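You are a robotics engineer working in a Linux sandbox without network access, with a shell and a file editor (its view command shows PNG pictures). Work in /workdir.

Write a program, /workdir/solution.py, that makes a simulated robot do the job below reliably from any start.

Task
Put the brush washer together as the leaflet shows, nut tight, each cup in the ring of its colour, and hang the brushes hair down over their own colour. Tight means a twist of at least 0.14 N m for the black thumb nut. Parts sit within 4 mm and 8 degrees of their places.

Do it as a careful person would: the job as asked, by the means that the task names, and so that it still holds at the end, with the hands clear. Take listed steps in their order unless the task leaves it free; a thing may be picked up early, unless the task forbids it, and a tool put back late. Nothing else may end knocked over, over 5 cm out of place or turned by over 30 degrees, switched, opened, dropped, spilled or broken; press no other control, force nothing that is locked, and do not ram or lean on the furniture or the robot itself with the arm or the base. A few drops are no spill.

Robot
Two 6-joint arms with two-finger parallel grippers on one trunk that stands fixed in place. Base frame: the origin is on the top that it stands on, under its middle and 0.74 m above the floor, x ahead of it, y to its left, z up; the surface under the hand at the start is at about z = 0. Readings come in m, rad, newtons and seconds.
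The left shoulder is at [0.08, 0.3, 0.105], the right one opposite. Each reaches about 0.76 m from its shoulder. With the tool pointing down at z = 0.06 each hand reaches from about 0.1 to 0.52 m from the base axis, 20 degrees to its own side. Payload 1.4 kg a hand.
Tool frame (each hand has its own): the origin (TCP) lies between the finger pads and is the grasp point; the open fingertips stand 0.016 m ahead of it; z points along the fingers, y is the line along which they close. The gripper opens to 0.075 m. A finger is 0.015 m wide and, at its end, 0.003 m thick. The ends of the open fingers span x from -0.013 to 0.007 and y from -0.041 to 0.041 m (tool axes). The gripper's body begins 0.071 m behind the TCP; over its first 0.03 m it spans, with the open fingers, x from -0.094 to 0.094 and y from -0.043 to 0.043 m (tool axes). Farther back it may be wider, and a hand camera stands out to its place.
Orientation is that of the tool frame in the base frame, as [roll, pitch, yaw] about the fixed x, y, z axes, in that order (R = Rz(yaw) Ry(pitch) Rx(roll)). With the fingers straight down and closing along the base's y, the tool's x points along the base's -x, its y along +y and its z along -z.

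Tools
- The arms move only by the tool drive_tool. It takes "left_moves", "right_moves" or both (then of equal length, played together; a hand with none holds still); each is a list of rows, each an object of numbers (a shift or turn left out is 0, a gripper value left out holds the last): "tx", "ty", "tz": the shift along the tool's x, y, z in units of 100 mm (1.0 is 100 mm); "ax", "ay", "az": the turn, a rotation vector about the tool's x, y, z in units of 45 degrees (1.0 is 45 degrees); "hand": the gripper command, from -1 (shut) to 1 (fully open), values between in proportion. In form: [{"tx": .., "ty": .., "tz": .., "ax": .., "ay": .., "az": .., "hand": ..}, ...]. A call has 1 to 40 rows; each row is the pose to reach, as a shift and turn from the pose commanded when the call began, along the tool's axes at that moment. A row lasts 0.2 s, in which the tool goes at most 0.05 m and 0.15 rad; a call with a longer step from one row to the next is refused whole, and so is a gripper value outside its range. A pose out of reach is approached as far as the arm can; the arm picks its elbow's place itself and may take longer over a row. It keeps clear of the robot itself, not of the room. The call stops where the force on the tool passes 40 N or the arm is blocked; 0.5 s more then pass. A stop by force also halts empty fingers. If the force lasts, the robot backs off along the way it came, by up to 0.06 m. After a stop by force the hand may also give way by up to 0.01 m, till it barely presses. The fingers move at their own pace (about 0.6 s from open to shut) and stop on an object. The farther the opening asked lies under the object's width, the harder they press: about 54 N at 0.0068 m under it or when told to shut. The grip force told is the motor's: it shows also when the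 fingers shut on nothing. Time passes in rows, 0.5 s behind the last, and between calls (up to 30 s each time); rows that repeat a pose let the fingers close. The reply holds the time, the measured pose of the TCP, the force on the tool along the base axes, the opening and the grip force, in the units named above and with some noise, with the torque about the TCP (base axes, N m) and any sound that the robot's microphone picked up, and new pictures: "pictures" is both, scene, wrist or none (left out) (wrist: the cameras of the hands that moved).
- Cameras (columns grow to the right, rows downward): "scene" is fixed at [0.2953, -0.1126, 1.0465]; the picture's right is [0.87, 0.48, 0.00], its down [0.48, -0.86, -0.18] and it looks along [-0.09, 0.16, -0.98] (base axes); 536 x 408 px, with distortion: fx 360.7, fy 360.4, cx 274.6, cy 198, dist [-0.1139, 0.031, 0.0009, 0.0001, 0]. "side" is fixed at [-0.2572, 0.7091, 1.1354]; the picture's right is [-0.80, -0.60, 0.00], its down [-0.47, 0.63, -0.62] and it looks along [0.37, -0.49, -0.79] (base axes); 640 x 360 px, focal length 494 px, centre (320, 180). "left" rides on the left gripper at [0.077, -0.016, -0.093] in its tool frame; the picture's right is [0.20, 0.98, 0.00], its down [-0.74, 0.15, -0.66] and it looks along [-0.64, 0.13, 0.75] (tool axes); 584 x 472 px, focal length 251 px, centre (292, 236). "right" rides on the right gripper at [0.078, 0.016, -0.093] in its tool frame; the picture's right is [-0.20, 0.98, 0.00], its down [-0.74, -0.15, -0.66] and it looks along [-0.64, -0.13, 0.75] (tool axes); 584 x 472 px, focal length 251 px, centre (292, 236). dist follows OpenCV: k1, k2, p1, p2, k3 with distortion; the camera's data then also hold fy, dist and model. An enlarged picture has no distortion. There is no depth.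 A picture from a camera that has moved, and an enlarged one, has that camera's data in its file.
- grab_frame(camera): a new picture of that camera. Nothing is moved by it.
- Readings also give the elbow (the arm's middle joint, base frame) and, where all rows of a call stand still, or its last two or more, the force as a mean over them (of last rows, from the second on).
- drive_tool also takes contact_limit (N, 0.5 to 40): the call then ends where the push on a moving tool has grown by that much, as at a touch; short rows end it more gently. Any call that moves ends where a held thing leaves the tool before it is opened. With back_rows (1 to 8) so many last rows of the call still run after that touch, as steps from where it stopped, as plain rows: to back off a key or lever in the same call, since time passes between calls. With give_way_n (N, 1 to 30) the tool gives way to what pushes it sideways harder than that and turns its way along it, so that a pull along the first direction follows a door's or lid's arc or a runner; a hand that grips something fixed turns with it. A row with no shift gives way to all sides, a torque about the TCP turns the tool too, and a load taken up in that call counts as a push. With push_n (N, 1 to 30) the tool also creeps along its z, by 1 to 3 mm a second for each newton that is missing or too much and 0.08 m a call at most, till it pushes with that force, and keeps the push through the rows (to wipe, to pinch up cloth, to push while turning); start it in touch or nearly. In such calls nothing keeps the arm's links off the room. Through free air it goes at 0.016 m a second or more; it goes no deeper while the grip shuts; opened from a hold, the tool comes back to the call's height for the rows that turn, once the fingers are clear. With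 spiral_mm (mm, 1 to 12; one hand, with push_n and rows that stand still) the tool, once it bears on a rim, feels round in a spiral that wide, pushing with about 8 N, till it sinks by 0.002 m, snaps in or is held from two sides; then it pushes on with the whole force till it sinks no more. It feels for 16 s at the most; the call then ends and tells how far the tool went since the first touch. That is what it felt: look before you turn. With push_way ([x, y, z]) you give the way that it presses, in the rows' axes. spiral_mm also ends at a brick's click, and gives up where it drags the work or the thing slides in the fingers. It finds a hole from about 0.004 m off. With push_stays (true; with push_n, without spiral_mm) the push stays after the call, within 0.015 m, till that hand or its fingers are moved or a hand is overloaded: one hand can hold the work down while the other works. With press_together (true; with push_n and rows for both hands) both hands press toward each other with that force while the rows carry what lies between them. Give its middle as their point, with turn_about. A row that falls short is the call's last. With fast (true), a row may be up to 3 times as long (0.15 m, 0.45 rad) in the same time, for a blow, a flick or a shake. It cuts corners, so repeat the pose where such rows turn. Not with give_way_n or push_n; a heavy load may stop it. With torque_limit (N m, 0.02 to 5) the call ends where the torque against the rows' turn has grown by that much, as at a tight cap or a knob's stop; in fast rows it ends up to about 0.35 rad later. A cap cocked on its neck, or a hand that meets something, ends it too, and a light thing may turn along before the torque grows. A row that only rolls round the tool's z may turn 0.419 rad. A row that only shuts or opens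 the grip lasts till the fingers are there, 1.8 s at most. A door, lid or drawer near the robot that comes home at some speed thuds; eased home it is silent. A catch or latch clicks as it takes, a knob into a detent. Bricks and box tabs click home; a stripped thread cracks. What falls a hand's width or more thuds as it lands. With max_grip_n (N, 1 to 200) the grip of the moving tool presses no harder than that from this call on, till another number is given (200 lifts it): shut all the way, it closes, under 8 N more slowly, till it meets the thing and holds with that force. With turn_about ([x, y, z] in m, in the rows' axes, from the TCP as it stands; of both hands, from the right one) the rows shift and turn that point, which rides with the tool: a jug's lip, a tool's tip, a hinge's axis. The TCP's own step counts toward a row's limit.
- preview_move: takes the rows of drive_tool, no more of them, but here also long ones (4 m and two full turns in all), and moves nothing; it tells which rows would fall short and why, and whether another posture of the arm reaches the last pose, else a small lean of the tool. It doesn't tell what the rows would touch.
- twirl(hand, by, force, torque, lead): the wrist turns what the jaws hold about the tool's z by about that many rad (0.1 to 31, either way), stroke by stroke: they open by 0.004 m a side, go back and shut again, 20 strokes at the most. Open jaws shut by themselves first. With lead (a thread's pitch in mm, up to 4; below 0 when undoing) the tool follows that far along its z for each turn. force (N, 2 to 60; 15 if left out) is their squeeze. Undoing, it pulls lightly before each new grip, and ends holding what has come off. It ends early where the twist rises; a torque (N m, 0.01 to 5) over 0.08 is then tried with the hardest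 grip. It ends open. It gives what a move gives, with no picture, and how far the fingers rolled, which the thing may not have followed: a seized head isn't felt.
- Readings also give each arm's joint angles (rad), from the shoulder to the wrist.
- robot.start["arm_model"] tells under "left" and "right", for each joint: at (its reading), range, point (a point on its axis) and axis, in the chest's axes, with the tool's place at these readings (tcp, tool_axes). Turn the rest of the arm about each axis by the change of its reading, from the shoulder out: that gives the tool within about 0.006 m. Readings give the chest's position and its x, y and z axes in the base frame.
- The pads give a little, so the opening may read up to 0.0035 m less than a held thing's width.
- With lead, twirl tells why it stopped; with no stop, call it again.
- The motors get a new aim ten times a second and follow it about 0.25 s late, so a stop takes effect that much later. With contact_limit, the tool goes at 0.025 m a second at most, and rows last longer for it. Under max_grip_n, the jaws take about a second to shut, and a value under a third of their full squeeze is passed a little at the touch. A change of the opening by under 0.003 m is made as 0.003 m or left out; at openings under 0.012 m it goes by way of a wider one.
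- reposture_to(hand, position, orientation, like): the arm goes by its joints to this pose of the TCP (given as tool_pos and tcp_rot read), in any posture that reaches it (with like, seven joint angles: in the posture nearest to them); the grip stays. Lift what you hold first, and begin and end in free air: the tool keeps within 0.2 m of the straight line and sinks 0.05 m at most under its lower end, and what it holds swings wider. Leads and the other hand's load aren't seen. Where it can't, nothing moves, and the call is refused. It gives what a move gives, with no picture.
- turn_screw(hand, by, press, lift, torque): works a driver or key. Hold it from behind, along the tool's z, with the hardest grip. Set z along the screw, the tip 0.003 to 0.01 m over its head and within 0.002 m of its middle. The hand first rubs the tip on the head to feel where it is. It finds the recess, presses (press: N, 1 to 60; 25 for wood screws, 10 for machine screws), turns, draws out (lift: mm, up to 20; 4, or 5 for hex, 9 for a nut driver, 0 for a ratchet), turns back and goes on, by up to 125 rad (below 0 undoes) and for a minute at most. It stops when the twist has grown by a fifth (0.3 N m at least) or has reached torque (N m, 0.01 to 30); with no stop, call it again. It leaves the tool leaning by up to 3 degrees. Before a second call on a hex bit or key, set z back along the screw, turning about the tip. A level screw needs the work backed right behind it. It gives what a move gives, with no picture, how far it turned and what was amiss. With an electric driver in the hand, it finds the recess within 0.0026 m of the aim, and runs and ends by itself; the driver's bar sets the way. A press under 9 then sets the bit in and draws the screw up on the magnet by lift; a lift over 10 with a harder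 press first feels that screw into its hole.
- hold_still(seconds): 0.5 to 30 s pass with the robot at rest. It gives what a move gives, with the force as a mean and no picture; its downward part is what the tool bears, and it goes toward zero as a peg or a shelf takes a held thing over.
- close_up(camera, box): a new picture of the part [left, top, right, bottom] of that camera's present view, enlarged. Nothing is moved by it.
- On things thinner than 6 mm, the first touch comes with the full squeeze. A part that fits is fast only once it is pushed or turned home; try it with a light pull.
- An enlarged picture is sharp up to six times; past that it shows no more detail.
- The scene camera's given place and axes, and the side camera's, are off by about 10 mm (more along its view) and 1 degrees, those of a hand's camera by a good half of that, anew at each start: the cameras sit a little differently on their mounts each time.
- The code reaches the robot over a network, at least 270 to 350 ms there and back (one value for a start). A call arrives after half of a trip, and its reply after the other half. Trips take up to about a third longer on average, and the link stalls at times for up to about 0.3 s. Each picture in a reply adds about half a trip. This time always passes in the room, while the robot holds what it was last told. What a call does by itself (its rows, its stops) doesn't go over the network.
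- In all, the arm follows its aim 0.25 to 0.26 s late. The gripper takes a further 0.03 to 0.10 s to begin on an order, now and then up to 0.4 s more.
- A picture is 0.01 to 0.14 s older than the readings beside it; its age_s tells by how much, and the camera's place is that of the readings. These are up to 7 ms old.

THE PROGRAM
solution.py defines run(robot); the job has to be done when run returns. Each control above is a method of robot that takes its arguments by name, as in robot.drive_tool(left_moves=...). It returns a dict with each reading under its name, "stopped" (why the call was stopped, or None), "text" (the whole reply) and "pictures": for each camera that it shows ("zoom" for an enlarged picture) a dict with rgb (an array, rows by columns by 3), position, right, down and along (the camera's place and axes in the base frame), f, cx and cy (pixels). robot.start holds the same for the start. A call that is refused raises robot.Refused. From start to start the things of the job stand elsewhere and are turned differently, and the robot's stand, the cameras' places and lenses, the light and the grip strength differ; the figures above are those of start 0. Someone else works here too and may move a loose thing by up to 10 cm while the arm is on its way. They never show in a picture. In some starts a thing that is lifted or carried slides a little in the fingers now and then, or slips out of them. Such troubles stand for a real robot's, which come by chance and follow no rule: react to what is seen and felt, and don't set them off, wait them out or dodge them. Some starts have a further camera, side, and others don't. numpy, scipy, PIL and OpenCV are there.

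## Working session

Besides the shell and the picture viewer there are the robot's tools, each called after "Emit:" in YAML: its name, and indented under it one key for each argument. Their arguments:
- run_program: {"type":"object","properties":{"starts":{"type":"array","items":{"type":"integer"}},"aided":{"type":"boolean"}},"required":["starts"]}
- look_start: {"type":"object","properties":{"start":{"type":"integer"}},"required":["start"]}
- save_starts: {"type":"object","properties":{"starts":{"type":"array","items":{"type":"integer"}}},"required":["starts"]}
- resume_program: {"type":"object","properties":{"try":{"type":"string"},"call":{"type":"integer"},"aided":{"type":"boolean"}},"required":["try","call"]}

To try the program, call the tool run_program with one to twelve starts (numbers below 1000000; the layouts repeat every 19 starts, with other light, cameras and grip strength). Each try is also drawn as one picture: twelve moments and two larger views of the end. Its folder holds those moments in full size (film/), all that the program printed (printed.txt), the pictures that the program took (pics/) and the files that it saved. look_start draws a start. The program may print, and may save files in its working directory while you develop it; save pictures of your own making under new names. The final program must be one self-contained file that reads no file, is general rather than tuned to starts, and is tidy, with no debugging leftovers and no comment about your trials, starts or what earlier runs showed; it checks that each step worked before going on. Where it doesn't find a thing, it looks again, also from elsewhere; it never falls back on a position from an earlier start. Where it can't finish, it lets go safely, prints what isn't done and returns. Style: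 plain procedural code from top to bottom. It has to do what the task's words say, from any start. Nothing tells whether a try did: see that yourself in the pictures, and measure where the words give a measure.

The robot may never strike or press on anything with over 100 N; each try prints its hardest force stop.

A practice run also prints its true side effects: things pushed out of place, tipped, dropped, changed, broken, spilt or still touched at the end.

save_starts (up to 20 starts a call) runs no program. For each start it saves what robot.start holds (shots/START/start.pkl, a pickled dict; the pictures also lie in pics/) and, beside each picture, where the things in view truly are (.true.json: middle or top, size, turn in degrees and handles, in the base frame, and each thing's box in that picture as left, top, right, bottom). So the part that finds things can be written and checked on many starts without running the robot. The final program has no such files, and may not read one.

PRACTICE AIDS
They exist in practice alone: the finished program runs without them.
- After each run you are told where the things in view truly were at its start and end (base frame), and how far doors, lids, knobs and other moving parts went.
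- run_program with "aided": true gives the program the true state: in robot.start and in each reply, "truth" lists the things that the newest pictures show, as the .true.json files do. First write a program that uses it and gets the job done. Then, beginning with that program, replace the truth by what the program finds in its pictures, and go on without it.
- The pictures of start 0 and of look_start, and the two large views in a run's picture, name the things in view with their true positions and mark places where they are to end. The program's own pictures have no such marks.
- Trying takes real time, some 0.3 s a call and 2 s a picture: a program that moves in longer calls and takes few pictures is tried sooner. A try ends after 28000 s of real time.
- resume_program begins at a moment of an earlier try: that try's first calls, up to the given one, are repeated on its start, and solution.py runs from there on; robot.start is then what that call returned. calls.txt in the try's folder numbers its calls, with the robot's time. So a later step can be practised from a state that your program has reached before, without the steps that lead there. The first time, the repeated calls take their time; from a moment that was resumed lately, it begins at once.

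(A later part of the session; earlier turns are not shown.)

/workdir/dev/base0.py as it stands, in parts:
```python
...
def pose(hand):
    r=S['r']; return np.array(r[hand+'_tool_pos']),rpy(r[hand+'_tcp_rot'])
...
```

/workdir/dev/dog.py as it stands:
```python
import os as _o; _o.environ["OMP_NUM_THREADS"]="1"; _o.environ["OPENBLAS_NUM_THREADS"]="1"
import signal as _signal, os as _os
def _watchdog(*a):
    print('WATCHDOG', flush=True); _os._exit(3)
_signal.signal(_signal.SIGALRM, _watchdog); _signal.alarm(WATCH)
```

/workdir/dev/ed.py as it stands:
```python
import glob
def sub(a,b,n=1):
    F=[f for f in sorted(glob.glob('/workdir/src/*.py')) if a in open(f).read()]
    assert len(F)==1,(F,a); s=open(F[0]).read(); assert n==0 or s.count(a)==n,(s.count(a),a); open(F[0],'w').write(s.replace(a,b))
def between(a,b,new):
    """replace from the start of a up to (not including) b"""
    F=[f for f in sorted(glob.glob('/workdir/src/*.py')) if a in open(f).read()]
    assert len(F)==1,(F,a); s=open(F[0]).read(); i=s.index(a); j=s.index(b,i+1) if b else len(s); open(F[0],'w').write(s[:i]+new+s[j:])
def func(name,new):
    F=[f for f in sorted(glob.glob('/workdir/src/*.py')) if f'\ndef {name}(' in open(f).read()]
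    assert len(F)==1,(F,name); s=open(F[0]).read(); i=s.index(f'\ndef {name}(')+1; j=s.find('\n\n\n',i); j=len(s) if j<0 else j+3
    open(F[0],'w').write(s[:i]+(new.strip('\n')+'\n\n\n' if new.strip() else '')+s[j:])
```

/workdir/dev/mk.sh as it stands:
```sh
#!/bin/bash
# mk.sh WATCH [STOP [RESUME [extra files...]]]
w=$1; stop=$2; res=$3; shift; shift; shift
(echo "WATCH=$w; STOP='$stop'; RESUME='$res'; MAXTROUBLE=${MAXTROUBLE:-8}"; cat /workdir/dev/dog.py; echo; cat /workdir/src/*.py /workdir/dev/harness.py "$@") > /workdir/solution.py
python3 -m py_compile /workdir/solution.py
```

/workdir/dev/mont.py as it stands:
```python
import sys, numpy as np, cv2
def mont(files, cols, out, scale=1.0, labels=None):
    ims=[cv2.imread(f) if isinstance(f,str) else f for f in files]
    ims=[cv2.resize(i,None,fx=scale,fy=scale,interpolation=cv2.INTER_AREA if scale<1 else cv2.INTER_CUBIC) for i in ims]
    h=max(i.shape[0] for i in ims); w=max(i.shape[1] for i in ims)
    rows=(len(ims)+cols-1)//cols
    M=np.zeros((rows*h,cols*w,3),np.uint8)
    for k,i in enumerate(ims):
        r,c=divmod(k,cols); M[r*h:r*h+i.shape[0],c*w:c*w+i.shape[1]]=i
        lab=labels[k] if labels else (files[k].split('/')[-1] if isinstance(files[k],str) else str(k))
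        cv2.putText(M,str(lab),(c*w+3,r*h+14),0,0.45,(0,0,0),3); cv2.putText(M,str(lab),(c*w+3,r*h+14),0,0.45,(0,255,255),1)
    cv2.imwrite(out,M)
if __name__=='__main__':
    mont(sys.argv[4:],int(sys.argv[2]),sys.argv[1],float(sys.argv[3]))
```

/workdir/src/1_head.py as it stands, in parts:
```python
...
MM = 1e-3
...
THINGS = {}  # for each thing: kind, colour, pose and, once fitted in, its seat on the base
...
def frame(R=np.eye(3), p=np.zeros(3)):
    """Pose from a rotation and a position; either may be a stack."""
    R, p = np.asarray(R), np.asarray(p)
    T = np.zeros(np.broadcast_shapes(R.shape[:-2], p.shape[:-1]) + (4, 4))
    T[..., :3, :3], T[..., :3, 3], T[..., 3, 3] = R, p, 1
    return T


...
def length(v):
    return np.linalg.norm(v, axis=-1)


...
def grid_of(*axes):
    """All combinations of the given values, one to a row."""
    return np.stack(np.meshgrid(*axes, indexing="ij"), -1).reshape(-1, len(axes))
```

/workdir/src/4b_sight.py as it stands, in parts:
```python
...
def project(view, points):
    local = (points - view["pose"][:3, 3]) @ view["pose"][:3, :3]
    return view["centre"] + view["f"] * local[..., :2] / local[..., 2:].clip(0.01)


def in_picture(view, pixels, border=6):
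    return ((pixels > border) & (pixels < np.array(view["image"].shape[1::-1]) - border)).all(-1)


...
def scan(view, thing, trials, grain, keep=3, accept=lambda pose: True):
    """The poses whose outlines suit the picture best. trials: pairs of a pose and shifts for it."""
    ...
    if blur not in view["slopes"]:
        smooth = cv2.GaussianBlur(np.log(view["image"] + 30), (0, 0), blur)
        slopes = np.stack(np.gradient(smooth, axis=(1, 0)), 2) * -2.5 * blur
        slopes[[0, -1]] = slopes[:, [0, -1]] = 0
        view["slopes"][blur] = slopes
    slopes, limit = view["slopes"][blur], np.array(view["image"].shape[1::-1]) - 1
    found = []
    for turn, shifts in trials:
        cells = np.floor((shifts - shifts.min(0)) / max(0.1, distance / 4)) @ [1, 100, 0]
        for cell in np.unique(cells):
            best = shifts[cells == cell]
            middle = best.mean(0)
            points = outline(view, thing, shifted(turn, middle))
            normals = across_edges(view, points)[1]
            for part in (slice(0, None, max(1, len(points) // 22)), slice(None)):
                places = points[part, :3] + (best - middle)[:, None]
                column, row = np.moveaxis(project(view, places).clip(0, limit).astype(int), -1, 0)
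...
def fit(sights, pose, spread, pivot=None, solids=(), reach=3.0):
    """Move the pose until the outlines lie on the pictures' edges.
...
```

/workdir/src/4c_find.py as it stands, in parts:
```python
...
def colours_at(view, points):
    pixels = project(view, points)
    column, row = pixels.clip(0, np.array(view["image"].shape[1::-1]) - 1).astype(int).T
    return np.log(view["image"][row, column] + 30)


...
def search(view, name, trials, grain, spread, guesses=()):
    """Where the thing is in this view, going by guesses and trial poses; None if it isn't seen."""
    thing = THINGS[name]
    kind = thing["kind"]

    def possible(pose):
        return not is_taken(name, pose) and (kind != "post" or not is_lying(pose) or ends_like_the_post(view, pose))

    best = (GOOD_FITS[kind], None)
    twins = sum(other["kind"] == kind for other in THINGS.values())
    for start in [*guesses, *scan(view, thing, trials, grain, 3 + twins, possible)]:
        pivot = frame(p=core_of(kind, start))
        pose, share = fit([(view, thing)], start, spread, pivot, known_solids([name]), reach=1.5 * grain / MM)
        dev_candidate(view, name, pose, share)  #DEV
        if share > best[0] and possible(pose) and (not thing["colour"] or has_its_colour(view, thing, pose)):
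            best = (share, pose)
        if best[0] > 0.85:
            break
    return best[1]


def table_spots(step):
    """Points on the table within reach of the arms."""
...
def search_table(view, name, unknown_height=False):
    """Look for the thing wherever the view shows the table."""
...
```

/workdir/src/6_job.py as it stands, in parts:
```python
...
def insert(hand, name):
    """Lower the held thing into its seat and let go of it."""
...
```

View /workdir/view/a.png

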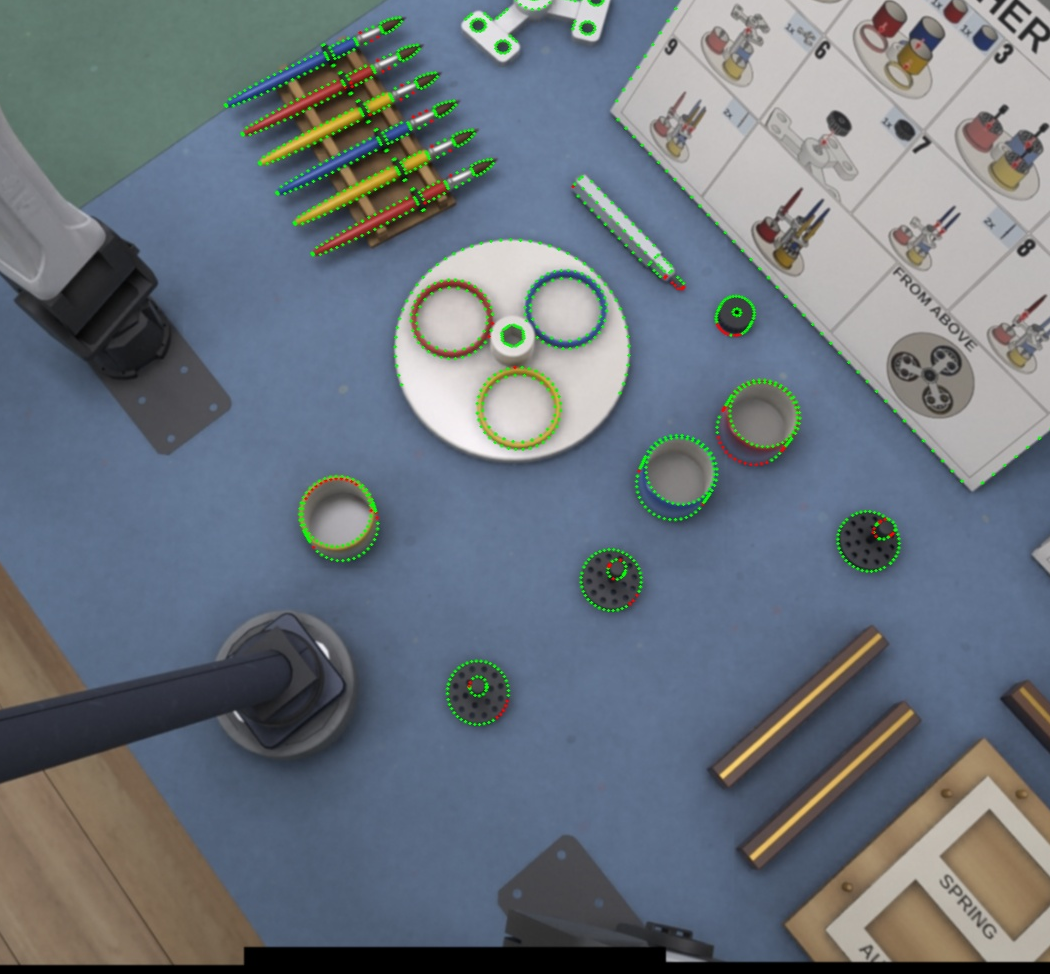

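```bash
cd /workdir; cat > /tmp/t.py <<'E'
import sys; sys.argv=['x','runs/011_start1/s0013_survey.pkl']
exec(open('/workdir/dev/v5.py').read())
for n in ('grid 1','grid 2','grid 3'): print(n,THINGS[n]['pose'] is not None and THINGS[n]['pose'][:3,3],THINGS[n]['c'])
for p in ([.102,-.099,0],[.23,-.098,0],[.4,-.198,0]):
    print(fit([(v,THINGS['grid 3'])],frame(p=p),[6,6,0,.3,.3,0],reach=4.5)[1], colours_at(v,np.array([p])+[0,0,.007]))
sp=table_spots(.003); sp=sp[in_picture(v,project(v,sp))]; print(np.median(colours_at(v,sp),0))
E
python3 /tmp/t.py
```

```text
runs/011_start1/s0013_survey.pkl ['grid 3 MISSING[0.3, 0.42, 0.31, 0.21, 0.29, 0.22]', 'post 1 [0.87]']
grid 1 [ 0.4 -0.2  0. ] [0.83, 0.8, 0.78, 0.3, 0.31, 0.21]
grid 2 [ 0.23 -0.1   0.  ] [0.8, 0.3, 0.78, 0.31, 0.21, 0.29]
grid 3 False [0.3, 0.42, 0.31, 0.21, 0.29, 0.22]
0.7833333333333333 [[4.56 4.57 4.62]]
0.8 [[4.03 4.08 4.16]]
0.8333333333333334 [[3.81 3.83 3.89]]
[4.84 4.98 5.04]
```

```bash
cd /workdir; cat >> /tmp/t.py <<'E'
CAND.clear(); import lib
_f=lib.fit
def f2(s,pose,*a,**k):
    r=_f(s,pose,*a,**k); print(pose[:3,3]/MM,r[0][:3,3]/MM,r[1], _f(s,r[0],*a,**k)[1],_f(s,pose,*a,reach=8)[1]); return r
lib.fit=f2
search_table(v,'grid 3')
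E
python3 /tmp/t.py | tail -6
```

```text
[  98. -108.    0.] [  96.73 -109.47    0.  ] 0.4166666666666667 0.4166666666666667 0.8
[365. 297.   0.] [366.95 297.94   0.  ] 0.34615384615384615 0.39622641509433965 0.34615384615384615
[359. 267.   0.] [362.21 267.74   0.  ] 0.34615384615384615 0.35294117647058826 0.29411764705882354
[104. 615.   0.] [103.55 613.83   0.  ] 0.2857142857142857 0.3448275862068966 0.36
[353. 234.   0.] [352.88 234.56   0.  ] 0.38461538461538464 0.38461538461538464 0.4
[368. 330.   0.] [368.   328.63   0.  ] 0.3469387755102041 0.32653061224489793 0.3469387755102041
```

```bash
cd /workdir; cat >> /tmp/t.py <<'E'
_s=lib.scan
def s2(view,thing,trials,*a):
    sh=trials[0][1]; n=sh[length(sh-[.102,-.099,0])<.008]; print(len(sh),(n[:,:2]*1000).round().tolist()); 
    print([p[:3,3]*1000 for p in _s(view,thing,[(trials[0][0],sh[length(sh-[.102,-.099,0])<.03])],*a)])
    return []
lib.scan=s2
search_table(v,'grid 3')
E
python3 /tmp/t.py | tail -2
```

```text
10951 [[95.0, -102.0], [95.0, -99.0], [95.0, -96.0], [98.0, -105.0], [98.0, -102.0], [98.0, -99.0], [98.0, -96.0], [98.0, -93.0], [101.0, -105.0], [101.0, -102.0], [101.0, -99.0], [101.0, -96.0], [101.0, -93.0], [104.0, -105.0], [104.0, -102.0], [104.0, -99.0], [104.0, -96.0], [104.0, -93.0], [107.0, -105.0], [107.0, -102.0], [107.0, -99.0], [107.0, -96.0], [107.0, -93.0], [110.0, -99.0]]
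[array([ 101., -102.,    0.]), array([110., -90.,   0.]), array([ 104., -120.,    0.]), array([ 95., -84.,   0.]), array([  83., -111.,    0.])]
```

```bash
cd /workdir; cat > /tmp/e.py <<'E'
import sys; sys.path.insert(0,'/workdir/dev')
from ed import *
sub('''    for start in [*guesses, *scan(view, thing, trials, grain, 3 + twins, possible)]:
''','''    nearby = grid_of(np.arange(-6, 7), np.arange(-6, 7), [0]) * grain * 0.6
    rough = scan(view, thing, trials, grain, 3 + twins, possible)
    for start in [*guesses, *(scan(view, thing, [(pose, nearby)], grain, 1)[0] for pose in rough)]:
''')
sub('''        cells = np.floor((shifts - shifts.min(0)) / max(0.1, distance / 4)) @ [1, 100, 0]''','''        cells = np.floor((shifts - shifts.min(0)) / max(0.1, distance / 5)) @ [1, 100, 0]''')
E
python3 /tmp/e.py; export OMP_NUM_THREADS=1; (timeout 500 python3 dev/v5.py runs/011_start[01]/s0013_survey.pkl runs/010_start[0-3]/views.pkl > /tmp/a.txt 2>&1 &  timeout 500 python3 dev/v5.py runs/010_start[4-9]/views.pkl > /tmp/b.txt 2>&1; wait); cat /tmp/a.txt /tmp/b.txt | cut -c1-200; MAXTROUBLE=5 dev/mk.sh 1500 "" ""
```

```text
runs/011_start0/s0013_survey.pkl ['post 3 [0.61, 0.44, 0.52, 0.45]']
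runs/011_start1/s0013_survey.pkl ['post 1 [0.87]']
runs/010_start0/views.pkl ['post 6 [0.49, 0.48, 0.52, 0.51]']
runs/010_start1/views.pkl ['post 1 [0.87]']
runs/010_start2/views.pkl ['post 1 [0.72, 0.46, 0.45, 0.54]']
runs/010_start3/views.pkl ['post 1 [0.89]']
runs/010_start4/views.pkl ['post 1 [0.89]']
runs/010_start5/views.pkl ['post 2 [0.85]']
runs/010_start6/views.pkl ['post 1 [0.89]']
runs/010_start7/views.pkl ['blue brush 2 MISSING[]', 'red brush 2 MISSING[0.38, 0.33, 0.4, 0.45, 0.4, 0.41, 0.37, 0.39, 0.46]', 'yellow brush 1 MISSING[0.61, 0.18, 0.55, 0.61, 0.62, 0.63, 0.62, 0.56, 
runs/010_start8/views.pkl ['post 3 [0.9]']
runs/010_start9/views.pkl ['post 2 [0.9]']
```

Emit:
run_program:
  starts: [0,1,3]
  aided: true

```text
start 0: the program ran to its end; ended at 546 s after 229 calls; force stops 0; side effects: bw sieve2 is still touched; picture: runs/014_start0/film.png
truly, at the start (base frame, m): brush washer base middle [0.306, 0.1, 0.018], turned -93.0 degrees; blue rinsing cup middle [0.41, -0.17, 0.023], turned 78.0 degrees; rinsing grid middle [0.192, -0.039, 0.027], turned -84.0 degrees; blue ringed brush middle [0.305, 0.317, 0.022], turned -83.0 degrees; blue ringed brush middle [0.293, 0.409, 0.022], turned -83.0 degrees; red rinsing cup middle [0.474, -0.075, 0.023], turned -148.0 degrees; rinsing grid middle [0.289, -0.131, 0.027], turned 5.0 degrees; red ringed brush middle [0.312, 0.255, 0.022], turned -83.0 degrees; red ringed brush middle [0.297, 0.378, 0.022], turned -83.0 degrees; yellow rinsing cup middle [0.153, -0.136, 0.023], turned 59.0 degrees; rinsing grid middle [0.487, -0.177, 0.027], turned 164.0 degrees; yellow ringed brush middle [0.308, 0.286, 0.022], turned -83.0 degrees; yellow ringed brush middle [0.301,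 0.348, 0.022], turned -83.0 degrees; hexagonal post middle [0.447, 0.224, 0.008], turned 84.0 degrees; three-armed hanger middle [0.501, 0.397, 0.01], turned -130.0 degrees; black thumb nut middle [0.144, 0.182, 0.008], turned -5.0 degrees
truly, at the end (base frame, m): brush washer base middle [0.306, 0.1, 0.018], turned -93.0 degrees; blue rinsing cup middle [0.357, 0.097, 0.035], turned 91.0 degrees; rinsing grid middle [0.282, 0.146, 0.043], turned -148.0 degrees; blue ringed brush middle [0.305, 0.317, 0.022], turned -83.0 degrees; blue ringed brush middle [0.293, 0.409, 0.022], turned -83.0 degrees; red rinsing cup middle [0.282, 0.147, 0.035], turned -75.0 degrees; rinsing grid middle [0.358, 0.098, 0.043], turned 18.0 degrees; red ringed brush middle [0.312, 0.255, 0.022], turned -83.0 degrees; red ringed brush middle [0.297, 0.378, 0.022], turned -83.0 degrees; yellow rinsing cup middle [0.277, 0.057, 0.035], turned 29.0 degrees; rinsing grid middle [0.276, 0.051, 0.105], turned -140.0 degrees; yellow ringed brush middle [0.308, 0.286, 0.022], turned -83.0 degrees; yellow ringed brush middle [0.301, 0.348, 0.022], turned -83.0 degrees; hexagonal post middle [0.447, 0.224, 0.008], turned 84.0 degrees; three-armed hanger middle [0.501, 0.397, 0.01], turned -130.0 degrees; black thumb nut middle [0.144, 0.182, 0.008], turned -5.0 degrees
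grid for the red cup: the fingers have not got the grid for the red cup
grid for the red cup: the grid for the red cup is not where it was
grid for the yellow cup: the base is not where it was
grid for the yellow cup: the base is not where it was
grid for the yellow cup: the base is not where it was
grid for the yellow cup: the base is not where it was
END too many troubles

start 1: the program ran to its end; ended at 539 s after 231 calls; force stops 0; side effects: bw sieve1 is still touched; picture: runs/014_start1/film.png
truly, at the start (base frame, m): brush washer base middle [0.29, 0.099, 0.018], turned -94.0 degrees; blue rinsing cup middle [0.316, -0.062, 0.023], turned -96.0 degrees; rinsing grid middle [0.104, -0.088, 0.027], turned -24.0 degrees; blue ringed brush middle [0.309, 0.304, 0.022], turned -99.0 degrees; blue ringed brush middle [0.323, 0.396, 0.022], turned -99.0 degrees; red rinsing cup middle [0.393, -0.068, 0.023], turned -90.0 degrees; rinsing grid middle [0.232, -0.087, 0.027], turned 57.0 degrees; red ringed brush middle [0.299, 0.243, 0.022], turned -99.0 degrees; red ringed brush middle [0.318, 0.366, 0.022], turned -99.0 degrees; yellow rinsing cup middle [0.102, 0.072, 0.023], turned -96.0 degrees; rinsing grid middle [0.4, -0.187, 0.027], turned -147.0 degrees; yellow ringed brush middle [0.304, 0.274, 0.022], turned -99.0 degrees; yellow ringed brush middle [0.313, 0.335, 0.022], turned -99.0 degrees; hexagonal post middle [0.427, 0.115, 0.008], turned 91.0 degrees; three-armed hanger middle [0.503, 0.334, 0.01], turned 95.0 degrees; black thumb nut middle [0.444, 0.009, 0.008], turned -129.0 degrees
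truly, at the end (base frame, m): brush washer base middle [0.29, 0.099, 0.018], turned -94.0 degrees; blue rinsing cup middle [0.342, 0.096, 0.035], turned 8.0 degrees; rinsing grid middle [0.104, -0.088, 0.027], turned -24.0 degrees; blue ringed brush middle [0.309, 0.304, 0.022], turned -99.0 degrees; blue ringed brush middle [0.323, 0.396, 0.022], turned -99.0 degrees; red rinsing cup middle [0.267, 0.145, 0.035], turned -32.0 degrees; rinsing grid middle [0.264, 0.145, 0.088], turned 10.0 degrees; red ringed brush middle [0.299, 0.243, 0.022], turned -99.0 degrees; red ringed brush middle [0.318, 0.366, 0.022], turned -99.0 degrees; yellow rinsing cup middle [0.262, 0.056, 0.035], turned -69.0 degrees; rinsing grid middle [0.342, 0.096, 0.043], turned -149.0 degrees; yellow ringed brush middle [0.304, 0.274, 0.022], turned -99.0 degrees; yellow ringed brush middle [0.313, 0.335, 0.022], turned -99.0 degrees; hexagonal post middle [0.427, 0.115, 0.008], turned 91.0 degrees; three-armed hanger middle [0.503, 0.334, 0.01], turned 95.0 degrees; black thumb nut middle [0.444, 0.009, 0.008], turned -129.0 degrees
grid for the red cup: the base is not where it was
grid for the red cup: the base is not where it was
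grid for the red cup: the base is not where it was
grid for the red cup: the base is not where it was
grid for the red cup: the base is not where it was
grid for the red cup: the base is not where it was
END too many troubles

start 3: the program ran to its end; ended at 358 s after 151 calls; force stops 0; side effects: none; picture: runs/014_start3/film.png
truly, at the start (base frame, m): brush washer base middle [0.325, 0.2, 0.018], turned -90.0 degrees; blue rinsing cup middle [0.335, 0.007, 0.023], turned -45.0 degrees; rinsing grid middle [0.196, -0.101, 0.027], turned 55.0 degrees; blue ringed brush middle [0.292, 0.417, 0.022], turned -104.0 degrees; blue ringed brush middle [0.314, 0.507, 0.022], turned -104.0 degrees; red rinsing cup middle [0.082, 0.076, 0.023], turned -160.0 degrees; rinsing grid middle [0.34, -0.088, 0.027], turned -90.0 degrees; red ringed brush middle [0.277, 0.357, 0.022], turned -104.0 degrees; red ringed brush middle [0.307, 0.477, 0.022], turned -104.0 degrees; yellow rinsing cup middle [0.171, 0.151, 0.023], turned -113.0 degrees; rinsing grid middle [0.429, 0.031, 0.027], turned 51.0 degrees; yellow ringed brush middle [0.285, 0.387, 0.022], turned -104.0 degrees; yellow ringed brush middle [0.3, 0.447, 0.022], turned -104.0 degrees; hexagonal post middle [0.453, 0.267, 0.008], turned 87.0 degrees; three-armed hanger middle [0.535, 0.46, 0.01], turned 9.0 degrees; black thumb nut middle [0.447, -0.098, 0.008], turned -37.0 degrees
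truly, at the end (base frame, m): brush washer base middle [0.325, 0.2, 0.018], turned -90.0 degrees; blue rinsing cup middle [0.201, -0.031, 0.023], turned -91.0 degrees; rinsing grid middle [0.196, -0.101, 0.027], turned 55.0 degrees; blue ringed brush middle [0.292, 0.417, 0.022], turned -104.0 degrees; blue ringed brush middle [0.314, 0.507, 0.022], turned -104.0 degrees; red rinsing cup middle [0.082, 0.076, 0.023], turned -160.0 degrees; rinsing grid middle [0.34, -0.088, 0.027], turned -90.0 degrees; red ringed brush middle [0.277, 0.357, 0.022], turned -104.0 degrees; red ringed brush middle [0.307, 0.477, 0.022], turned -104.0 degrees; yellow rinsing cup middle [0.171, 0.151, 0.023], turned -113.0 degrees; rinsing grid middle [0.429, 0.031, 0.027], turned 51.0 degrees; yellow ringed brush middle [0.285, 0.387, 0.022], turned -104.0 degrees; yellow ringed brush middle [0.3, 0.447, 0.022], turned -104.0 degrees; hexagonal post middle [0.453, 0.267, 0.008], turned 87.0 degrees; three-armed hanger middle [0.535, 0.46, 0.01], turned 9.0 degrees; black thumb nut middle [0.447, -0.098, 0.008], turned -37.0 degrees
Not done: blue cup, red cup, yellow cup, grid for the blue cup, grid for the red cup, grid for the yellow cup, post, hanger, nut, first blue brush, second blue brush, first red brush, second red brush, first yellow brush, second yellow brush
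```

```bash
cd /workdir; grep -v -E "MARK|solve|fingers left|fingers right" runs/014_start0/log.txt | cut -c1-170 | sed 's/grid for the //' | head -120
```

```text
[13 10s cpu11] survey missing []
[30 66s cpu15] align [13.3 13.4 -0. ]
[46 100s cpu17] seen blue cup 0.77 moved [ 2.7  6.8 -1.8] [ 0. -0. -0.] err[-0.8  1.2 -2.3] tilt0
[49 108s cpu17] gripped blue cup 53.40 [-0.8  1.8 -0.1 -0.2  0.2  0. ]
[51 110s cpu17] held blue cup 1 0.79 [ 0.6  0.3 -1.2  0.3 -0.2  0. ] rel[ 4.4 -2.6 -2.1] tilt1 mytilt 0.62
[52 115s cpu17] watcher 62 0.73 [ 0.3 -0.6  2.1  1.3 -0.7  1.3]
[54 122s cpu17] seen base 0.93 moved [ 0.5 -0.6 -0.4] [0.2 0.2 0.1] err[-3.9  3.1 -0.4] tilt0
[55 122s cpu17] watched 0.87 [ 0.8 -7.4  0.1 -0.3 -0.4 -2.1]
[55 122s cpu17] held blue cup 2 0.41 [-0.1  0.1 -0.2  0.  -0.4  0. ] rel[0.5 1.  0.2] tilt1 mytilt 0.15
[55 122s cpu17] over blue cup [  1.7   1.6 -13.9  -0.    0.1   0.1]
[63 132s cpu18] seen base 0.90 moved [-0.4  0.1  0.3] [0.1 0.1 0.1] err[-4.2  3.1 -0.1] tilt0
[64 132s cpu18] watched 0.85 [ 1.3 -7.4 -0.1 -0.4 -0.5 -2.2]
[64 132s cpu18] held blue cup 2 0.41 [ 0.3 -0.2 -0.2  0.1  0.4 -0. ] rel[0.6 0.5 0.1] tilt1 mytilt 0.34
[64 132s cpu18] over blue cup [-0.8 -1.1 -1.9  0.2 -0.3  0.1]
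[65 135s cpu18] lowered blue cup -3.00 [-0.9 -0.4  0.1] [2.3 2.6 1.3]
[68 139s cpu18] seen base 0.92 moved [ 0.8  0.6 -0.6] [-0.1 -0.   0.1] err[-3.4  3.7 -0.7] tilt0
[69 139s cpu18] watched 0.82 [ 0.3 -7.8  0.6 -0.3 -0.3 -2.3]
[69 139s cpu18] checked blue cup 2 0.71 [-0.8  0.2  0.2  0.5] rel[ 0.2  1.1 -0.6] tilt0
[73 151s cpu19] seen red cup 0.80 moved [ 2.1  7.1 -2.1] [-0.  0.  0.] err[-0.9  1.6 -2.6] tilt0
[76 158s cpu19] gripped red cup 53.40 [ 2.7 -1.3  1.6 -0.2  0.3 -0. ]
[78 160s cpu19] held red cup 1 0.73 [-0.4  0.2 -1.1 -0.2 -0.5 -0. ] rel[ 2.3  0.1 -1.7] tilt1 mytilt 1.05
[79 166s cpu19] watcher 4 0.62 [ 0.5 -0.3  2.2  1.4 -0.8  1.6]
[81 174s cpu19] seen base 0.75 moved [0.1 1.  0.3] [ 0.1  0.  -0. ] err[-3.3  4.7 -0.4] tilt0
[82 174s cpu20] watched 0.73 [ -0.  -10.7   0.6  -0.8  -0.3  -2.2]
[82 174s cpu20] held red cup 2 0.43 [ 0.4  0.4  1.1 -0.4  0.5  0. ] rel[-0.7 -0.8  2.1] tilt2 mytilt 0.90
[82 174s cpu20] over red cup [  3.1  -2.4 -13.2   0.3  -0.8  -0.1]
[86 179s cpu20] seen base 0.76 moved [ 1.2 -1.3  0.6] [ 0.  -0.  -0.3] err[-2.1  3.5  0.2] tilt0
[87 179s cpu20] watched 0.69 [-1.3 -9.4  0.1 -0.8 -0.4 -1.9]
[87 179s cpu21] held red cup 2 0.42 [ 0.3  0.3 -0.2 -0.3  0.2  0. ] rel[-0.9 -0.4  1.9] tilt1 mytilt 0.50
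[87 179s cpu21] over red cup [ 0.4 -2.7  2.9  0.1 -0.5 -0.4]
[95 189s cpu21] seen base 0.73 moved [0.2 0.2 0. ] [0. 0. 0.] err[-1.9  3.6  0.2] tilt0
[96 189s cpu21] watched 0.72 [ -1.1 -10.    0.1  -0.9  -0.4  -1.9]
[96 189s cpu22] held red cup 2 0.39 [-0.1 -0.2  0.1 -0.1  0.1  0. ] rel[-0.9 -0.2  2.3] tilt1 mytilt 0.13
[96 189s cpu22] over red cup [ 0.1  0.2 -2.3 -0.   0.   0.1]
[97 193s cpu22] lowered red cup -3.00 [ 0.4 -0.1  0.8] [-1.2 -2.   1.3]
[100 196s cpu22] seen base 0.77 moved [ 0.8  0.5 -0.9] [ 0.  -0.1 -0. ] err[-1.1  4.2 -0.7] tilt0
[101 196s cpu22] watched 0.69 [ -1.8 -10.6   0.9  -1.   -0.5  -1.9]
[101 196s cpu22] checked red cup 2 0.82 [ 0.9 -0.2  0.7  0.7] rel[-0.5 -1.4  0.6] tilt0
[105 209s cpu23] seen yellow cup 0.77 moved [ 3.7  5.1 -0.3] [0.1 0.  0. ] err[-1.9  1.4 -0.8] tilt0
[108 216s cpu23] gripped yellow cup 53.20 [ 1.1  0.4  1.4 -0.1  0.3 -0.4]
[110 218s cpu23] held yellow cup 1 0.92 [-1.3  0.2 -0.3  0.3 -1.4  0. ] rel[ 1.  -2.5  0.5] tilt1 mytilt 2.11
[111 222s cpu23] watcher 27 0.65 [ 0.3 -0.4  2.3  1.2 -0.9  1.2]
[113 229s cpu23] seen base 0.72 moved [-2.2 -1.7  0. ] [ 0.   0.1 -0.2] err[-3.3  2.4 -0.7] tilt0
[114 229s cpu24] watched 0.61 [ 0.7 -6.   1.1 -0.8 -0.5 -1.7]
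[114 229s cpu24] held yellow cup 2 0.62 [-1.2  0.2  0.7 -0.   0.8  0. ] rel[ 1.3 -1.2  0.9] tilt1 mytilt 0.72
[114 229s cpu24] over yellow cup [ -2.1  -0.4 -17.4   0.7  -0.1  -0.3]
[120 238s cpu24] seen base 0.71 moved [-2.   0.8  0.4] [ 0.1 -0.   0.3] err[-5.2  3.2 -0.3] tilt0
[121 238s cpu25] watched 0.66 [ 2.6 -6.5  0.8 -0.7 -0.5 -2. ]
[121 238s cpu25] held yellow cup 2 0.60 [ 0.5  0.   0.2 -0.4  1.4  0. ] rel[ 1.9 -0.4  1. ] tilt1 mytilt 1.70
[121 238s cpu25] over yellow cup [-1.9  0.1  2.3  1.6  0.5  0.2]
[122 241s cpu25] lowered yellow cup -3.00 [-1.1  0.1  3.5] [1.6 1.9 2.5]
[123 258s cpu25]   stop right stopped in row 2 (right hand): it sank and bears again, or is held from two sides; the commanded pose is now the measured one F [ 0.3 -0.1  
[123 258s cpu25] felt yellow cup [-0.3 -3.1 -5.7]
[126 262s cpu26] seen base 0.70 moved [ 1.3  0.3 -0.1] [-0.   0.  -0.1] err[-3.9  3.5 -0.4] tilt0
[127 262s cpu26] watched 0.69 [ 1.5 -6.3  0.7 -0.7 -0.5 -1.9]
[127 262s cpu26] checked yellow cup 2 0.63 [-0.4 -0.1  1.1  0.4] rel[ 0.9 -1.1  0.5] tilt0
[131 274s cpu26] seen blue cup 0.84 moved [3.9 3.8 0.4] [ 0.1 -0.   0. ] err[-1.  -0.3  0.4] tilt0
[134 281s cpu26] gripped blue cup 10.90 [ 3.1 -0.9  1.5  0.   0.4 -0.1]
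[136 283s cpu26] held blue cup 1 1.00 [ 3.4 -0.1 -2.8  0.2  0.1 -0. ] rel[ 4.2  0.8 -1.3] tilt1 mytilt 0.92
[137 288s cpu27] watcher 101 0.77 [-0.4 -0.9  2.1  1.2 -0.2 -0.4]
[139 294s cpu27] seen base 0.73 moved [ 0.6  1.  -0.9] [-0.2 -0.2 -0. ] err[-3.3  4.6 -1.3] tilt0
[140 294s cpu28] watched 0.69 [ 0.8 -7.9 -1.5 -0.3  0.6 -1.9]
[140 294s cpu28] held blue cup 2 0.76 [-1.1  0.   0.7  0.2  0.1 -0. ] rel[1.1 0.3 0.4] tilt0 mytilt 0.88
[140 294s cpu28] over blue cup [  3.2   2.9 -16.6  -0.3  -0.8   0.2]
[146 302s cpu28] seen base 0.65 moved [ 0.3 -0.6  0.6] [-0.  -0.1 -0.2] err[-3.   4.  -0.7] tilt0
[147 302s cpu29] watched 0.67 [ 0.3 -7.1 -2.  -0.2  0.7 -1.8]
[147 302s cpu29] held blue cup 2 0.63 [-0.4  0.2 -0.4 -0.3 -0.2 -0. ] rel[ 1.   0.6 -0.1] tilt1 mytilt 0.47
[147 302s cpu29] over blue cup [ 0.5 -1.2 -0.  -0.2  0.4 -0.2]
[148 306s cpu29] lowered blue cup 33.00 [-0.3 -0.8 34.3] [0.9 0.2 0.2]
[149 308s cpu29] lowered blue cup 17.00 [-0.4 -0.6 18.2] [0.8 1.7 0.4]
[150 310s cpu29] lowered blue cup -3.00 [-0.6 -0.3  0. ] [0.9 0.4 1.2]
[153 313s cpu30] seen base 0.70 moved [ 0.6  0.1 -0.4] [ 0.  -0.1 -0. ] err[-2.5  4.  -1.1] tilt0
[154 313s cpu30] watched 0.69 [-0.2 -7.1 -1.6 -0.2  0.9 -1.7]
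[154 313s cpu30] checked blue cup 2 0.48 [ 0.9  0.6 -0.   0.5] rel[ 0.6  0.2 -0. ] tilt0
[158 325s cpu31] seen red cup 0.92 moved [ 2.9  7.1 -0.8] [0.1 0.1 0. ] err[-1.4  4.  -0.8] tilt0
[161 332s cpu31] gripped red cup 0.00 [ 2.9 -0.   1.3  0.3  0.6  0.3]
[163 336s cpu31] TROUBLE red cup the fingers have not got the grid for the red cup
[166 338s cpu31] TROUBLE red cup the grid for the red cup is not where it was
[170 354s cpu32] seen red cup 0.82 moved [4.7 0.2 0.5] [-0.1  0.  -0. ] err[-1.3 -2.2  0.5] tilt0
[173 361s cpu32] gripped red cup 11.20 [ 0.3  0.6  1.3 -0.6  0.3  0.1]
[175 363s cpu32] held red cup 1 0.93 [-0.6 -0.   1.6 -0.1  0.   0. ] rel[ 1.3 -4.7  4.2] tilt0 mytilt 0.31
[176 369s cpu33] watcher 106 0.81 [ 1.2 -0.2  1.7  1.1 -0.1  0.8]
[178 374s cpu33] seen base 0.69 moved [ 0.6 -5.8  1. ] [-0.2  0.2 -1.6] err[-1.8 -1.7 -0.1] tilt0
[179 374s cpu34] watched 0.66 [-1.9  8.5 -0.1  0.1  0.2  1.9]
[179 374s cpu34] held red cup 2 0.47 [-2.3 -0.   2.4  0.2 -0.9  0. ] rel[1.1 1.7 0.6] tilt2 mytilt 0.06
[179 374s cpu34] over red cup [ 11.2  -0.  -14.5  -0.1   0.   -1.8]
[183 380s cpu34] seen base 0.71 moved [-1.2 -1.9  0.4] [-0.3  0.2 -0.3] err[-2.9 -3.5  0.3] tilt0
[184 380s cpu35] watched 0.67 [-0.8 10.6 -0.6  0.4 -0.   2.3]
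[184 380s cpu35] held red cup 2 0.57 [-0.1 -0.1  0.2  0.3 -0.3  0. ] rel[0.4 1.9 1.3] tilt2 mytilt 0.13
[184 380s cpu35] over red cup [ 0.9 -0.2  0.7  0.   0.1 -0.3]
[185 384s cpu35] lowered red cup 33.00 [-0.4 -0.5 30.7] [ 0.8 -0.2  0.4]
[186 386s cpu35] lowered red cup 17.00 [-0.3  1.7 13.8] [ 0.5 -0.7  0.8]
[187 387s cpu35] lowered red cup -3.00 [-1.4 -0.4  1.1] [ 0.7 -0.5  8.3]
[190 391s cpu36] seen base 0.73 moved [-0.3 -0.3 -0.6] [-0.2 -0.1  0.2] err[-3.2 -3.8 -0.3] tilt0
[191 391s cpu36] watched 0.69 [-1.1 10.5  0.4  0.4  0.   2. ]
[191 391s cpu36] checked red cup 2 0.73 [-0.7 -1.6 -0.1  0.8] rel[ 0.8 -0.3 -0.3] tilt0
[196 411s cpu36] seen yellow cup 0.78 moved [ 2.6  9.4 -0.7] [-0. -0. -0.] err[-2.1  2.8 -0.7] tilt0
[199 418s cpu36] gripped yellow cup 10.80 [ 2.1 -0.2  1.7  0.1  0.2  0.2]
[201 420s cpu36] held yellow cup 1 0.98 [ 0.4  0.1 -3.8 -0.  -0.3 -0. ] rel[ 3.1  7.1 -3.8] tilt0 mytilt 0.57
[202 427s cpu37] watcher 40 0.75 [-0.9 -1.   2.1  1.4  0.1 -0.4]
[205 434s cpu41] TROUBLE yellow cup the base is not where it was
[209 462s cpu42] watcher 29 0.79 [-0.5 -0.9  2.1  1.4 -0.2 -0.1]
[212 468s cpu47] TROUBLE yellow cup the base is not where it was
[216 496s cpu49] watcher 39 0.78 [-0.6 -0.8  1.9  1.4 -0.1 -0.2]
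[218 505s cpu50] seen base 0.61 moved [-1.5  7.9  0.1] [0.1 0.1 1.8] err[-4.4  4.5  0.1] tilt0
[219 505s cpu50] watched 0.68 [ 2.9 -7.3 -3.1  0.2  0.6 -2. ]
[219 505s cpu50] held yellow cup 2 0.71 [-0.1 -0.   1.6  0.1  1.  -0. ] rel[ 2.5 -1.3  0.6] tilt1 mytilt 1.19
[219 505s cpu50] over yellow cup [  6.8   4.3 -15.3  -0.   -1.2   2. ]
[222 509s cpu55] TROUBLE yellow cup the base is not where it was
[226 538s cpu57] watcher 46 0.80 [-0.4 -0.8  2.   1.3 -0.3  0.1]
[229 544s cpu61] TROUBLE yellow cup the base is not where it was
[229 544s cpu61] END too many troubles
[229 544s cpu61] finished
```

```bash
cd /workdir; grep -v -E "MARK|fingers left|fingers right" runs/014_start3/log.txt | cut -c1-170 | sed 's/grid for the //' | head -36;  grep -E "TROUBLE|held|seen base|watche" runs/014_start1/log.txt | cut -c1-170 | sed 's/grid for the //' | tail -32
```

```text
[13 10s cpu13] survey missing []
[19 37s cpu14] solve left 1 0.11 [ 0.  -0.  -0.1 -0.5 -0.9  0.5] [-2.   1.9  0.8] [-0.   0.  -0.  -0.  -0.1 -0.1] [325.6 198.1]
[21 41s cpu14] solve left 2 0.90 [ 0.  -0.4 -0.4  0.4 -1.1  2.4] [-0.   0.8 -3. ] [ 0.2  0.2 -0.3 -0.5 -0.  -0.1] [324.8 198.5]
[23 44s cpu14] solve left 3 3.14 [ 0.  -0.3  0.7 -0.2 -1.3  2.3] [1.5 1.6 1.8] [-0.1 -0.7 -0.2 -2.6  0.   0.2] [324.9 198.8]
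[25 52s cpu15] solve left 4 3.87 [ 0.  -0.4  1.  -0.5 -1.1  2.6] [1.3 0.9 2.9] [-0.5 -0.4 -0.7 -1.2 -0.6  0.3] [324.6 197.6]
[27 58s cpu15] solve left 5 4.21 [ 0.  -0.2  0.5 -0.1 -1.2  2.4] [1.5 1.5 2.4] [-0.5 -1.  -0.7 -1.7 -0.6  0.2] [324.  197.7]
[29 65s cpu16] align [-9.7  1.7  0. ]
[35 78s cpu17] solve right 1 0.06 [-0.  -0.1 -0.2 -1.7  0.  -0.1] [-7.   0.1  0.4] [ 0.   0.  -0.  -0.1  0.   0. ] [324.4 200.9]
[37 81s cpu17] solve right 2 1.30 [-0.   0.4  0.8 -3.6  0.5 -0.1] [-10.2  -1.1   6.9] [ 0.1  0.6 -0.4  0.1 -0.4 -0.5] [322.5 203.6]
[39 85s cpu17] solve right 3 1.35 [-0.   0.4  0.7 -3.5  0.4  0. ] [-10.1  -1.    6.3] [ 0.2  0.5 -0.4 -0.4 -0.1 -0.3] [322.9 203.8]
[41 88s cpu18] solve right 4 1.34 [-0.   0.4  0.9 -3.6  0.4  0. ] [-10.   -0.9   6.8] [ 0.   0.2 -0.7 -0.5 -0.4 -0.4] [323.4 203.1]
[43 95s cpu18] solve right 5 1.39 [-0.   0.5  0.8 -3.6  0.4  0.3] [-10.4  -1.2   6.3] [ 0.8 -0.  -0.7 -0.6 -0.1 -0.9] [322.8 203.9]
[46 106s cpu18] seen blue cup 0.97 moved [ 0.6  4.9 -1.6] [-0.  0.  0.] err[-0.5  2.4 -2.1] tilt0
[49 114s cpu18] gripped blue cup 53.60 [ 2.  -2.2  0.8  0.2  0.2 -0.4]
[51 116s cpu18] held blue cup 1 0.97 [-0.4  0.2 -0.1 -0.4 -0.1  0. ] rel[ 1.6 -1.9 -2.3] tilt1 mytilt 1.05
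[51 116s cpu19] relay blue cup 0.94 [230.   0.   0.] 0.00
[55 133s cpu19] laid blue cup [-0.3 -0.1  0.2 -0.2 -0.2  0.2]
[58 137s cpu19] seen blue cup 0.97 moved [-0.2  1.3  0.5] [-0.1 -0.1  0. ] err[-0.4 -0.4 -0.3] tilt0
[60 145s cpu19] seen blue cup 0.97 moved [-0.4  1.3 -1. ] [ 0.1 -0.  -0. ] err[-0.8  0.8 -1.3] tilt0
[63 152s cpu19] gripped blue cup 53.60 [ 1.6 -1.5  2.   0.2  0.3 -0.4]
[65 154s cpu19] held blue cup 1 0.97 [-0.6  0.2 -0.4 -0.2 -0.3 -0. ] rel[ 2.1 -2.8 -0.9] tilt1 mytilt 0.72
[65 154s cpu21] relay blue cup 0.94 [170.  60.   0.] 0.00
[68 166s cpu21] laid blue cup [ 0.2 -0.4  0.3 -0.2  0.1  0.1]
[71 170s cpu21] seen blue cup 0.88 moved [-0.4  1.6  0.3] [0. 0. 0.] err[-1.4  1.1 -0.5] tilt0
[73 177s cpu22] seen blue cup 0.92 moved [-0.4  1.3  0.7] [-0.1  0.  -0. ] err[-1.7  2.4  0.2] tilt0
[76 184s cpu22] gripped blue cup 53.20 [-1.6  0.2  2.7 -0.2 -0.1 -0.5]
[78 186s cpu22] held blue cup 1 0.95 [ 0.9  0.2 -0.8 -0.  -0.4 -0. ] rel[ 1.3 -2.6  0.3] tilt1 mytilt 1.19
[78 186s cpu23] relay blue cup 0.65 [320.  60.   0.] 0.00
[82 206s cpu23] laid blue cup [-1.1 -1.6  1.4  0.3 -0.  -0.1]
[85 210s cpu23] seen blue cup 0.97 moved [ 1.1  1.9 -0.4] [-0.  0. -0.] err[-0.8  2.1 -2.4] tilt0
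[87 216s cpu24] seen blue cup 0.78 moved [-1.2  1.4  1. ] [ 0.  -0.1  0. ] err[-2.   3.5 -1.3] tilt0
[90 223s cpu24] gripped blue cup 52.80 [ 2.   0.8 -0.1 -0.1  0.   0.2]
[92 225s cpu24] held blue cup 1 0.83 [-1.6  0.2 -0.7 -0.2 -1.  -0. ] rel[ 3.  -1.7 -2. ] tilt1 mytilt 0.57
[92 225s cpu24] relay blue cup 0.83 [170.  60.   0.] 0.00
[95 234s cpu24] laid blue cup [ 1.7 -2.2 -0.4  0.2  0.4 -0.2]
[98 237s cpu25] seen blue cup 0.78 moved [-1.   2.1  0.3] [ 0.1 -0.   0. ] err[-0.8  2.2 -0.2] tilt0
[138 286s cpu30] seen base 0.78 moved [-0.7  0.6 -0.9] [-0.1 -0.   0.4] err[-6.2  2.5 -1.1] tilt0
[139 286s cpu30] watched 0.68 [ 1.7 -4.7 -0.4 -0.1 -0.9 -3.3]
[148 307s cpu31] held red cup 1 0.93 [ 0.   0.   0.3  0.1  1.1 -0. ] rel[4.2 1.  1.1] tilt1 mytilt 0.56
[149 313s cpu31] watcher 0 0 None
[150 313s cpu31] seen base 0.66 moved [ 2.4 -0.   1.7] [ 0.  -0.1 -0.9] err[-3.9  2.5  0.6] tilt0
[150 313s cpu31] held red cup 1 0.95 [ 1.1 -0.1 -0.6 -0.1  0.4  0. ] rel[ 2.3  0.5 -0.7] tilt1 mytilt 1.21
[155 318s cpu36] TROUBLE red cup the base is not where it was
[161 350s cpu37] watcher 1 0.80 [ 0.5 -0.3  2.3  1.4 -0.9  1.7]
[163 358s cpu38] seen base 0.68 moved [-2.5  3.8  1. ] [0.  0.2 1.8] err[-5.2  2.8  1. ] tilt0
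[164 358s cpu38] watched 0.66 [ 1.2 -4.4 -2.2  0.2 -0.2 -3. ]
[164 358s cpu38] held red cup 2 0.69 [-2.3  0.2  1.2 -0.1 -0.7 -0. ] rel[ 0.2 -0.4  0.4] tilt1 mytilt 0.39
[169 364s cpu43] TROUBLE red cup the base is not where it was
[175 399s cpu44] watcher 0 0 None
[176 399s cpu44] seen base 0.66 moved [-2.5  3.6  1. ] [0.  0.2 1.7] err[-5.1  2.7  1. ] tilt0
[176 399s cpu44] held red cup 1 0.96 [ 1.9 -0.2 -1.1 -0.   0.6  0. ] rel[ 1.3  0.4 -0.9] tilt1 mytilt 0.71
[183 407s cpu48] TROUBLE red cup the base is not where it was
[189 438s cpu49] watcher 2 0.80 [ 0.4 -0.2  2.2  1.4 -0.9  1.6]
[191 445s cpu50] seen base 0.69 moved [-2.3  3.7  1.1] [0.1 0.3 1.9] err[-4.9  2.8  1.1] tilt0
[192 445s cpu50] watched 0.74 [ 1.1 -4.8 -1.9  0.  -0.3 -3. ]
[192 445s cpu50] held red cup 2 0.68 [-1.4  0.1  1.2  0.2  0.3 -0. ] rel[-0.1 -0.6  0.6] tilt1 mytilt 0.60
[200 456s cpu51] seen base 0.64 moved [ 0.7 -0.5 -0.1] [ 0.1  0.1 -0.7] err[-4.1  2.3  0.9] tilt0
[201 456s cpu51] watched 0.69 [ 0.8 -5.1 -2.2 -0.1 -0.5 -2.4]
[201 456s cpu51] held red cup 2 0.57 [-1.7  0.3  0.2 -0.2 -0.9 -0. ] rel[-0.6 -1.2  1.3] tilt2 mytilt 0.72
[208 464s cpu57] TROUBLE red cup the base is not where it was
[213 498s cpu58] watcher 0 0 None
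[214 498s cpu59] seen base 0.68 moved [-2.4  4.   0.8] [0.1 0.2 1.6] err[-5.   3.1  0.8] tilt0
[214 498s cpu59] held red cup 1 0.93 [ 2.6 -0.2 -1.3 -0.1  0.4  0. ] rel[ 1.2  0.4 -0.5] tilt1 mytilt 0.65
[219 503s cpu63] TROUBLE red cup the base is not where it was
[225 532s cpu64] watcher 0 0 None
[226 532s cpu64] seen base 0.66 moved [-2.5  3.9  1.2] [0.  0.3 1.9] err[-5.1  2.9  1.2] tilt0
[226 532s cpu64] held red cup 1 0.91 [ 1.1 -0.1 -0.4  0.1  0.6 -0. ] rel[ 1.8  0.1 -0.7] tilt1 mytilt 0.97
[231 537s cpu68] TROUBLE red cup the base is not where it was
```

```bash
cd /workdir; R=runs/014_start0; python3 dev/mont.py view/a.png 3 1 $R/v0055_held0* $R/v0055_held1* $R/v0218_seen* $R/v0219_held1* $R/v0154_check1* $R/v0205*; grep -E "^(203|204|205) " $R/cands.txt
```

```text
204 base 0.15 [302.2  96.4   0.2]
204 base 0.57 [301.1 104.   -0. ]
204 base 0.11 [319.5  76.3  -0.7]
204 base 0.16 [289.1  94.2  -0.4]
204 base 0.09 [316.3  99.2  -0.6]
205 base 0.57 [301.1 104.    0.3]
205 base 0.15 [261.4 176.9  -1. ]
205 base 0.57 [301.2 104.1   0.2]
205 base 0.17 [366.3 142.8  -0.1]
205 base 0.19 [337.2 188.   -0.2]
```

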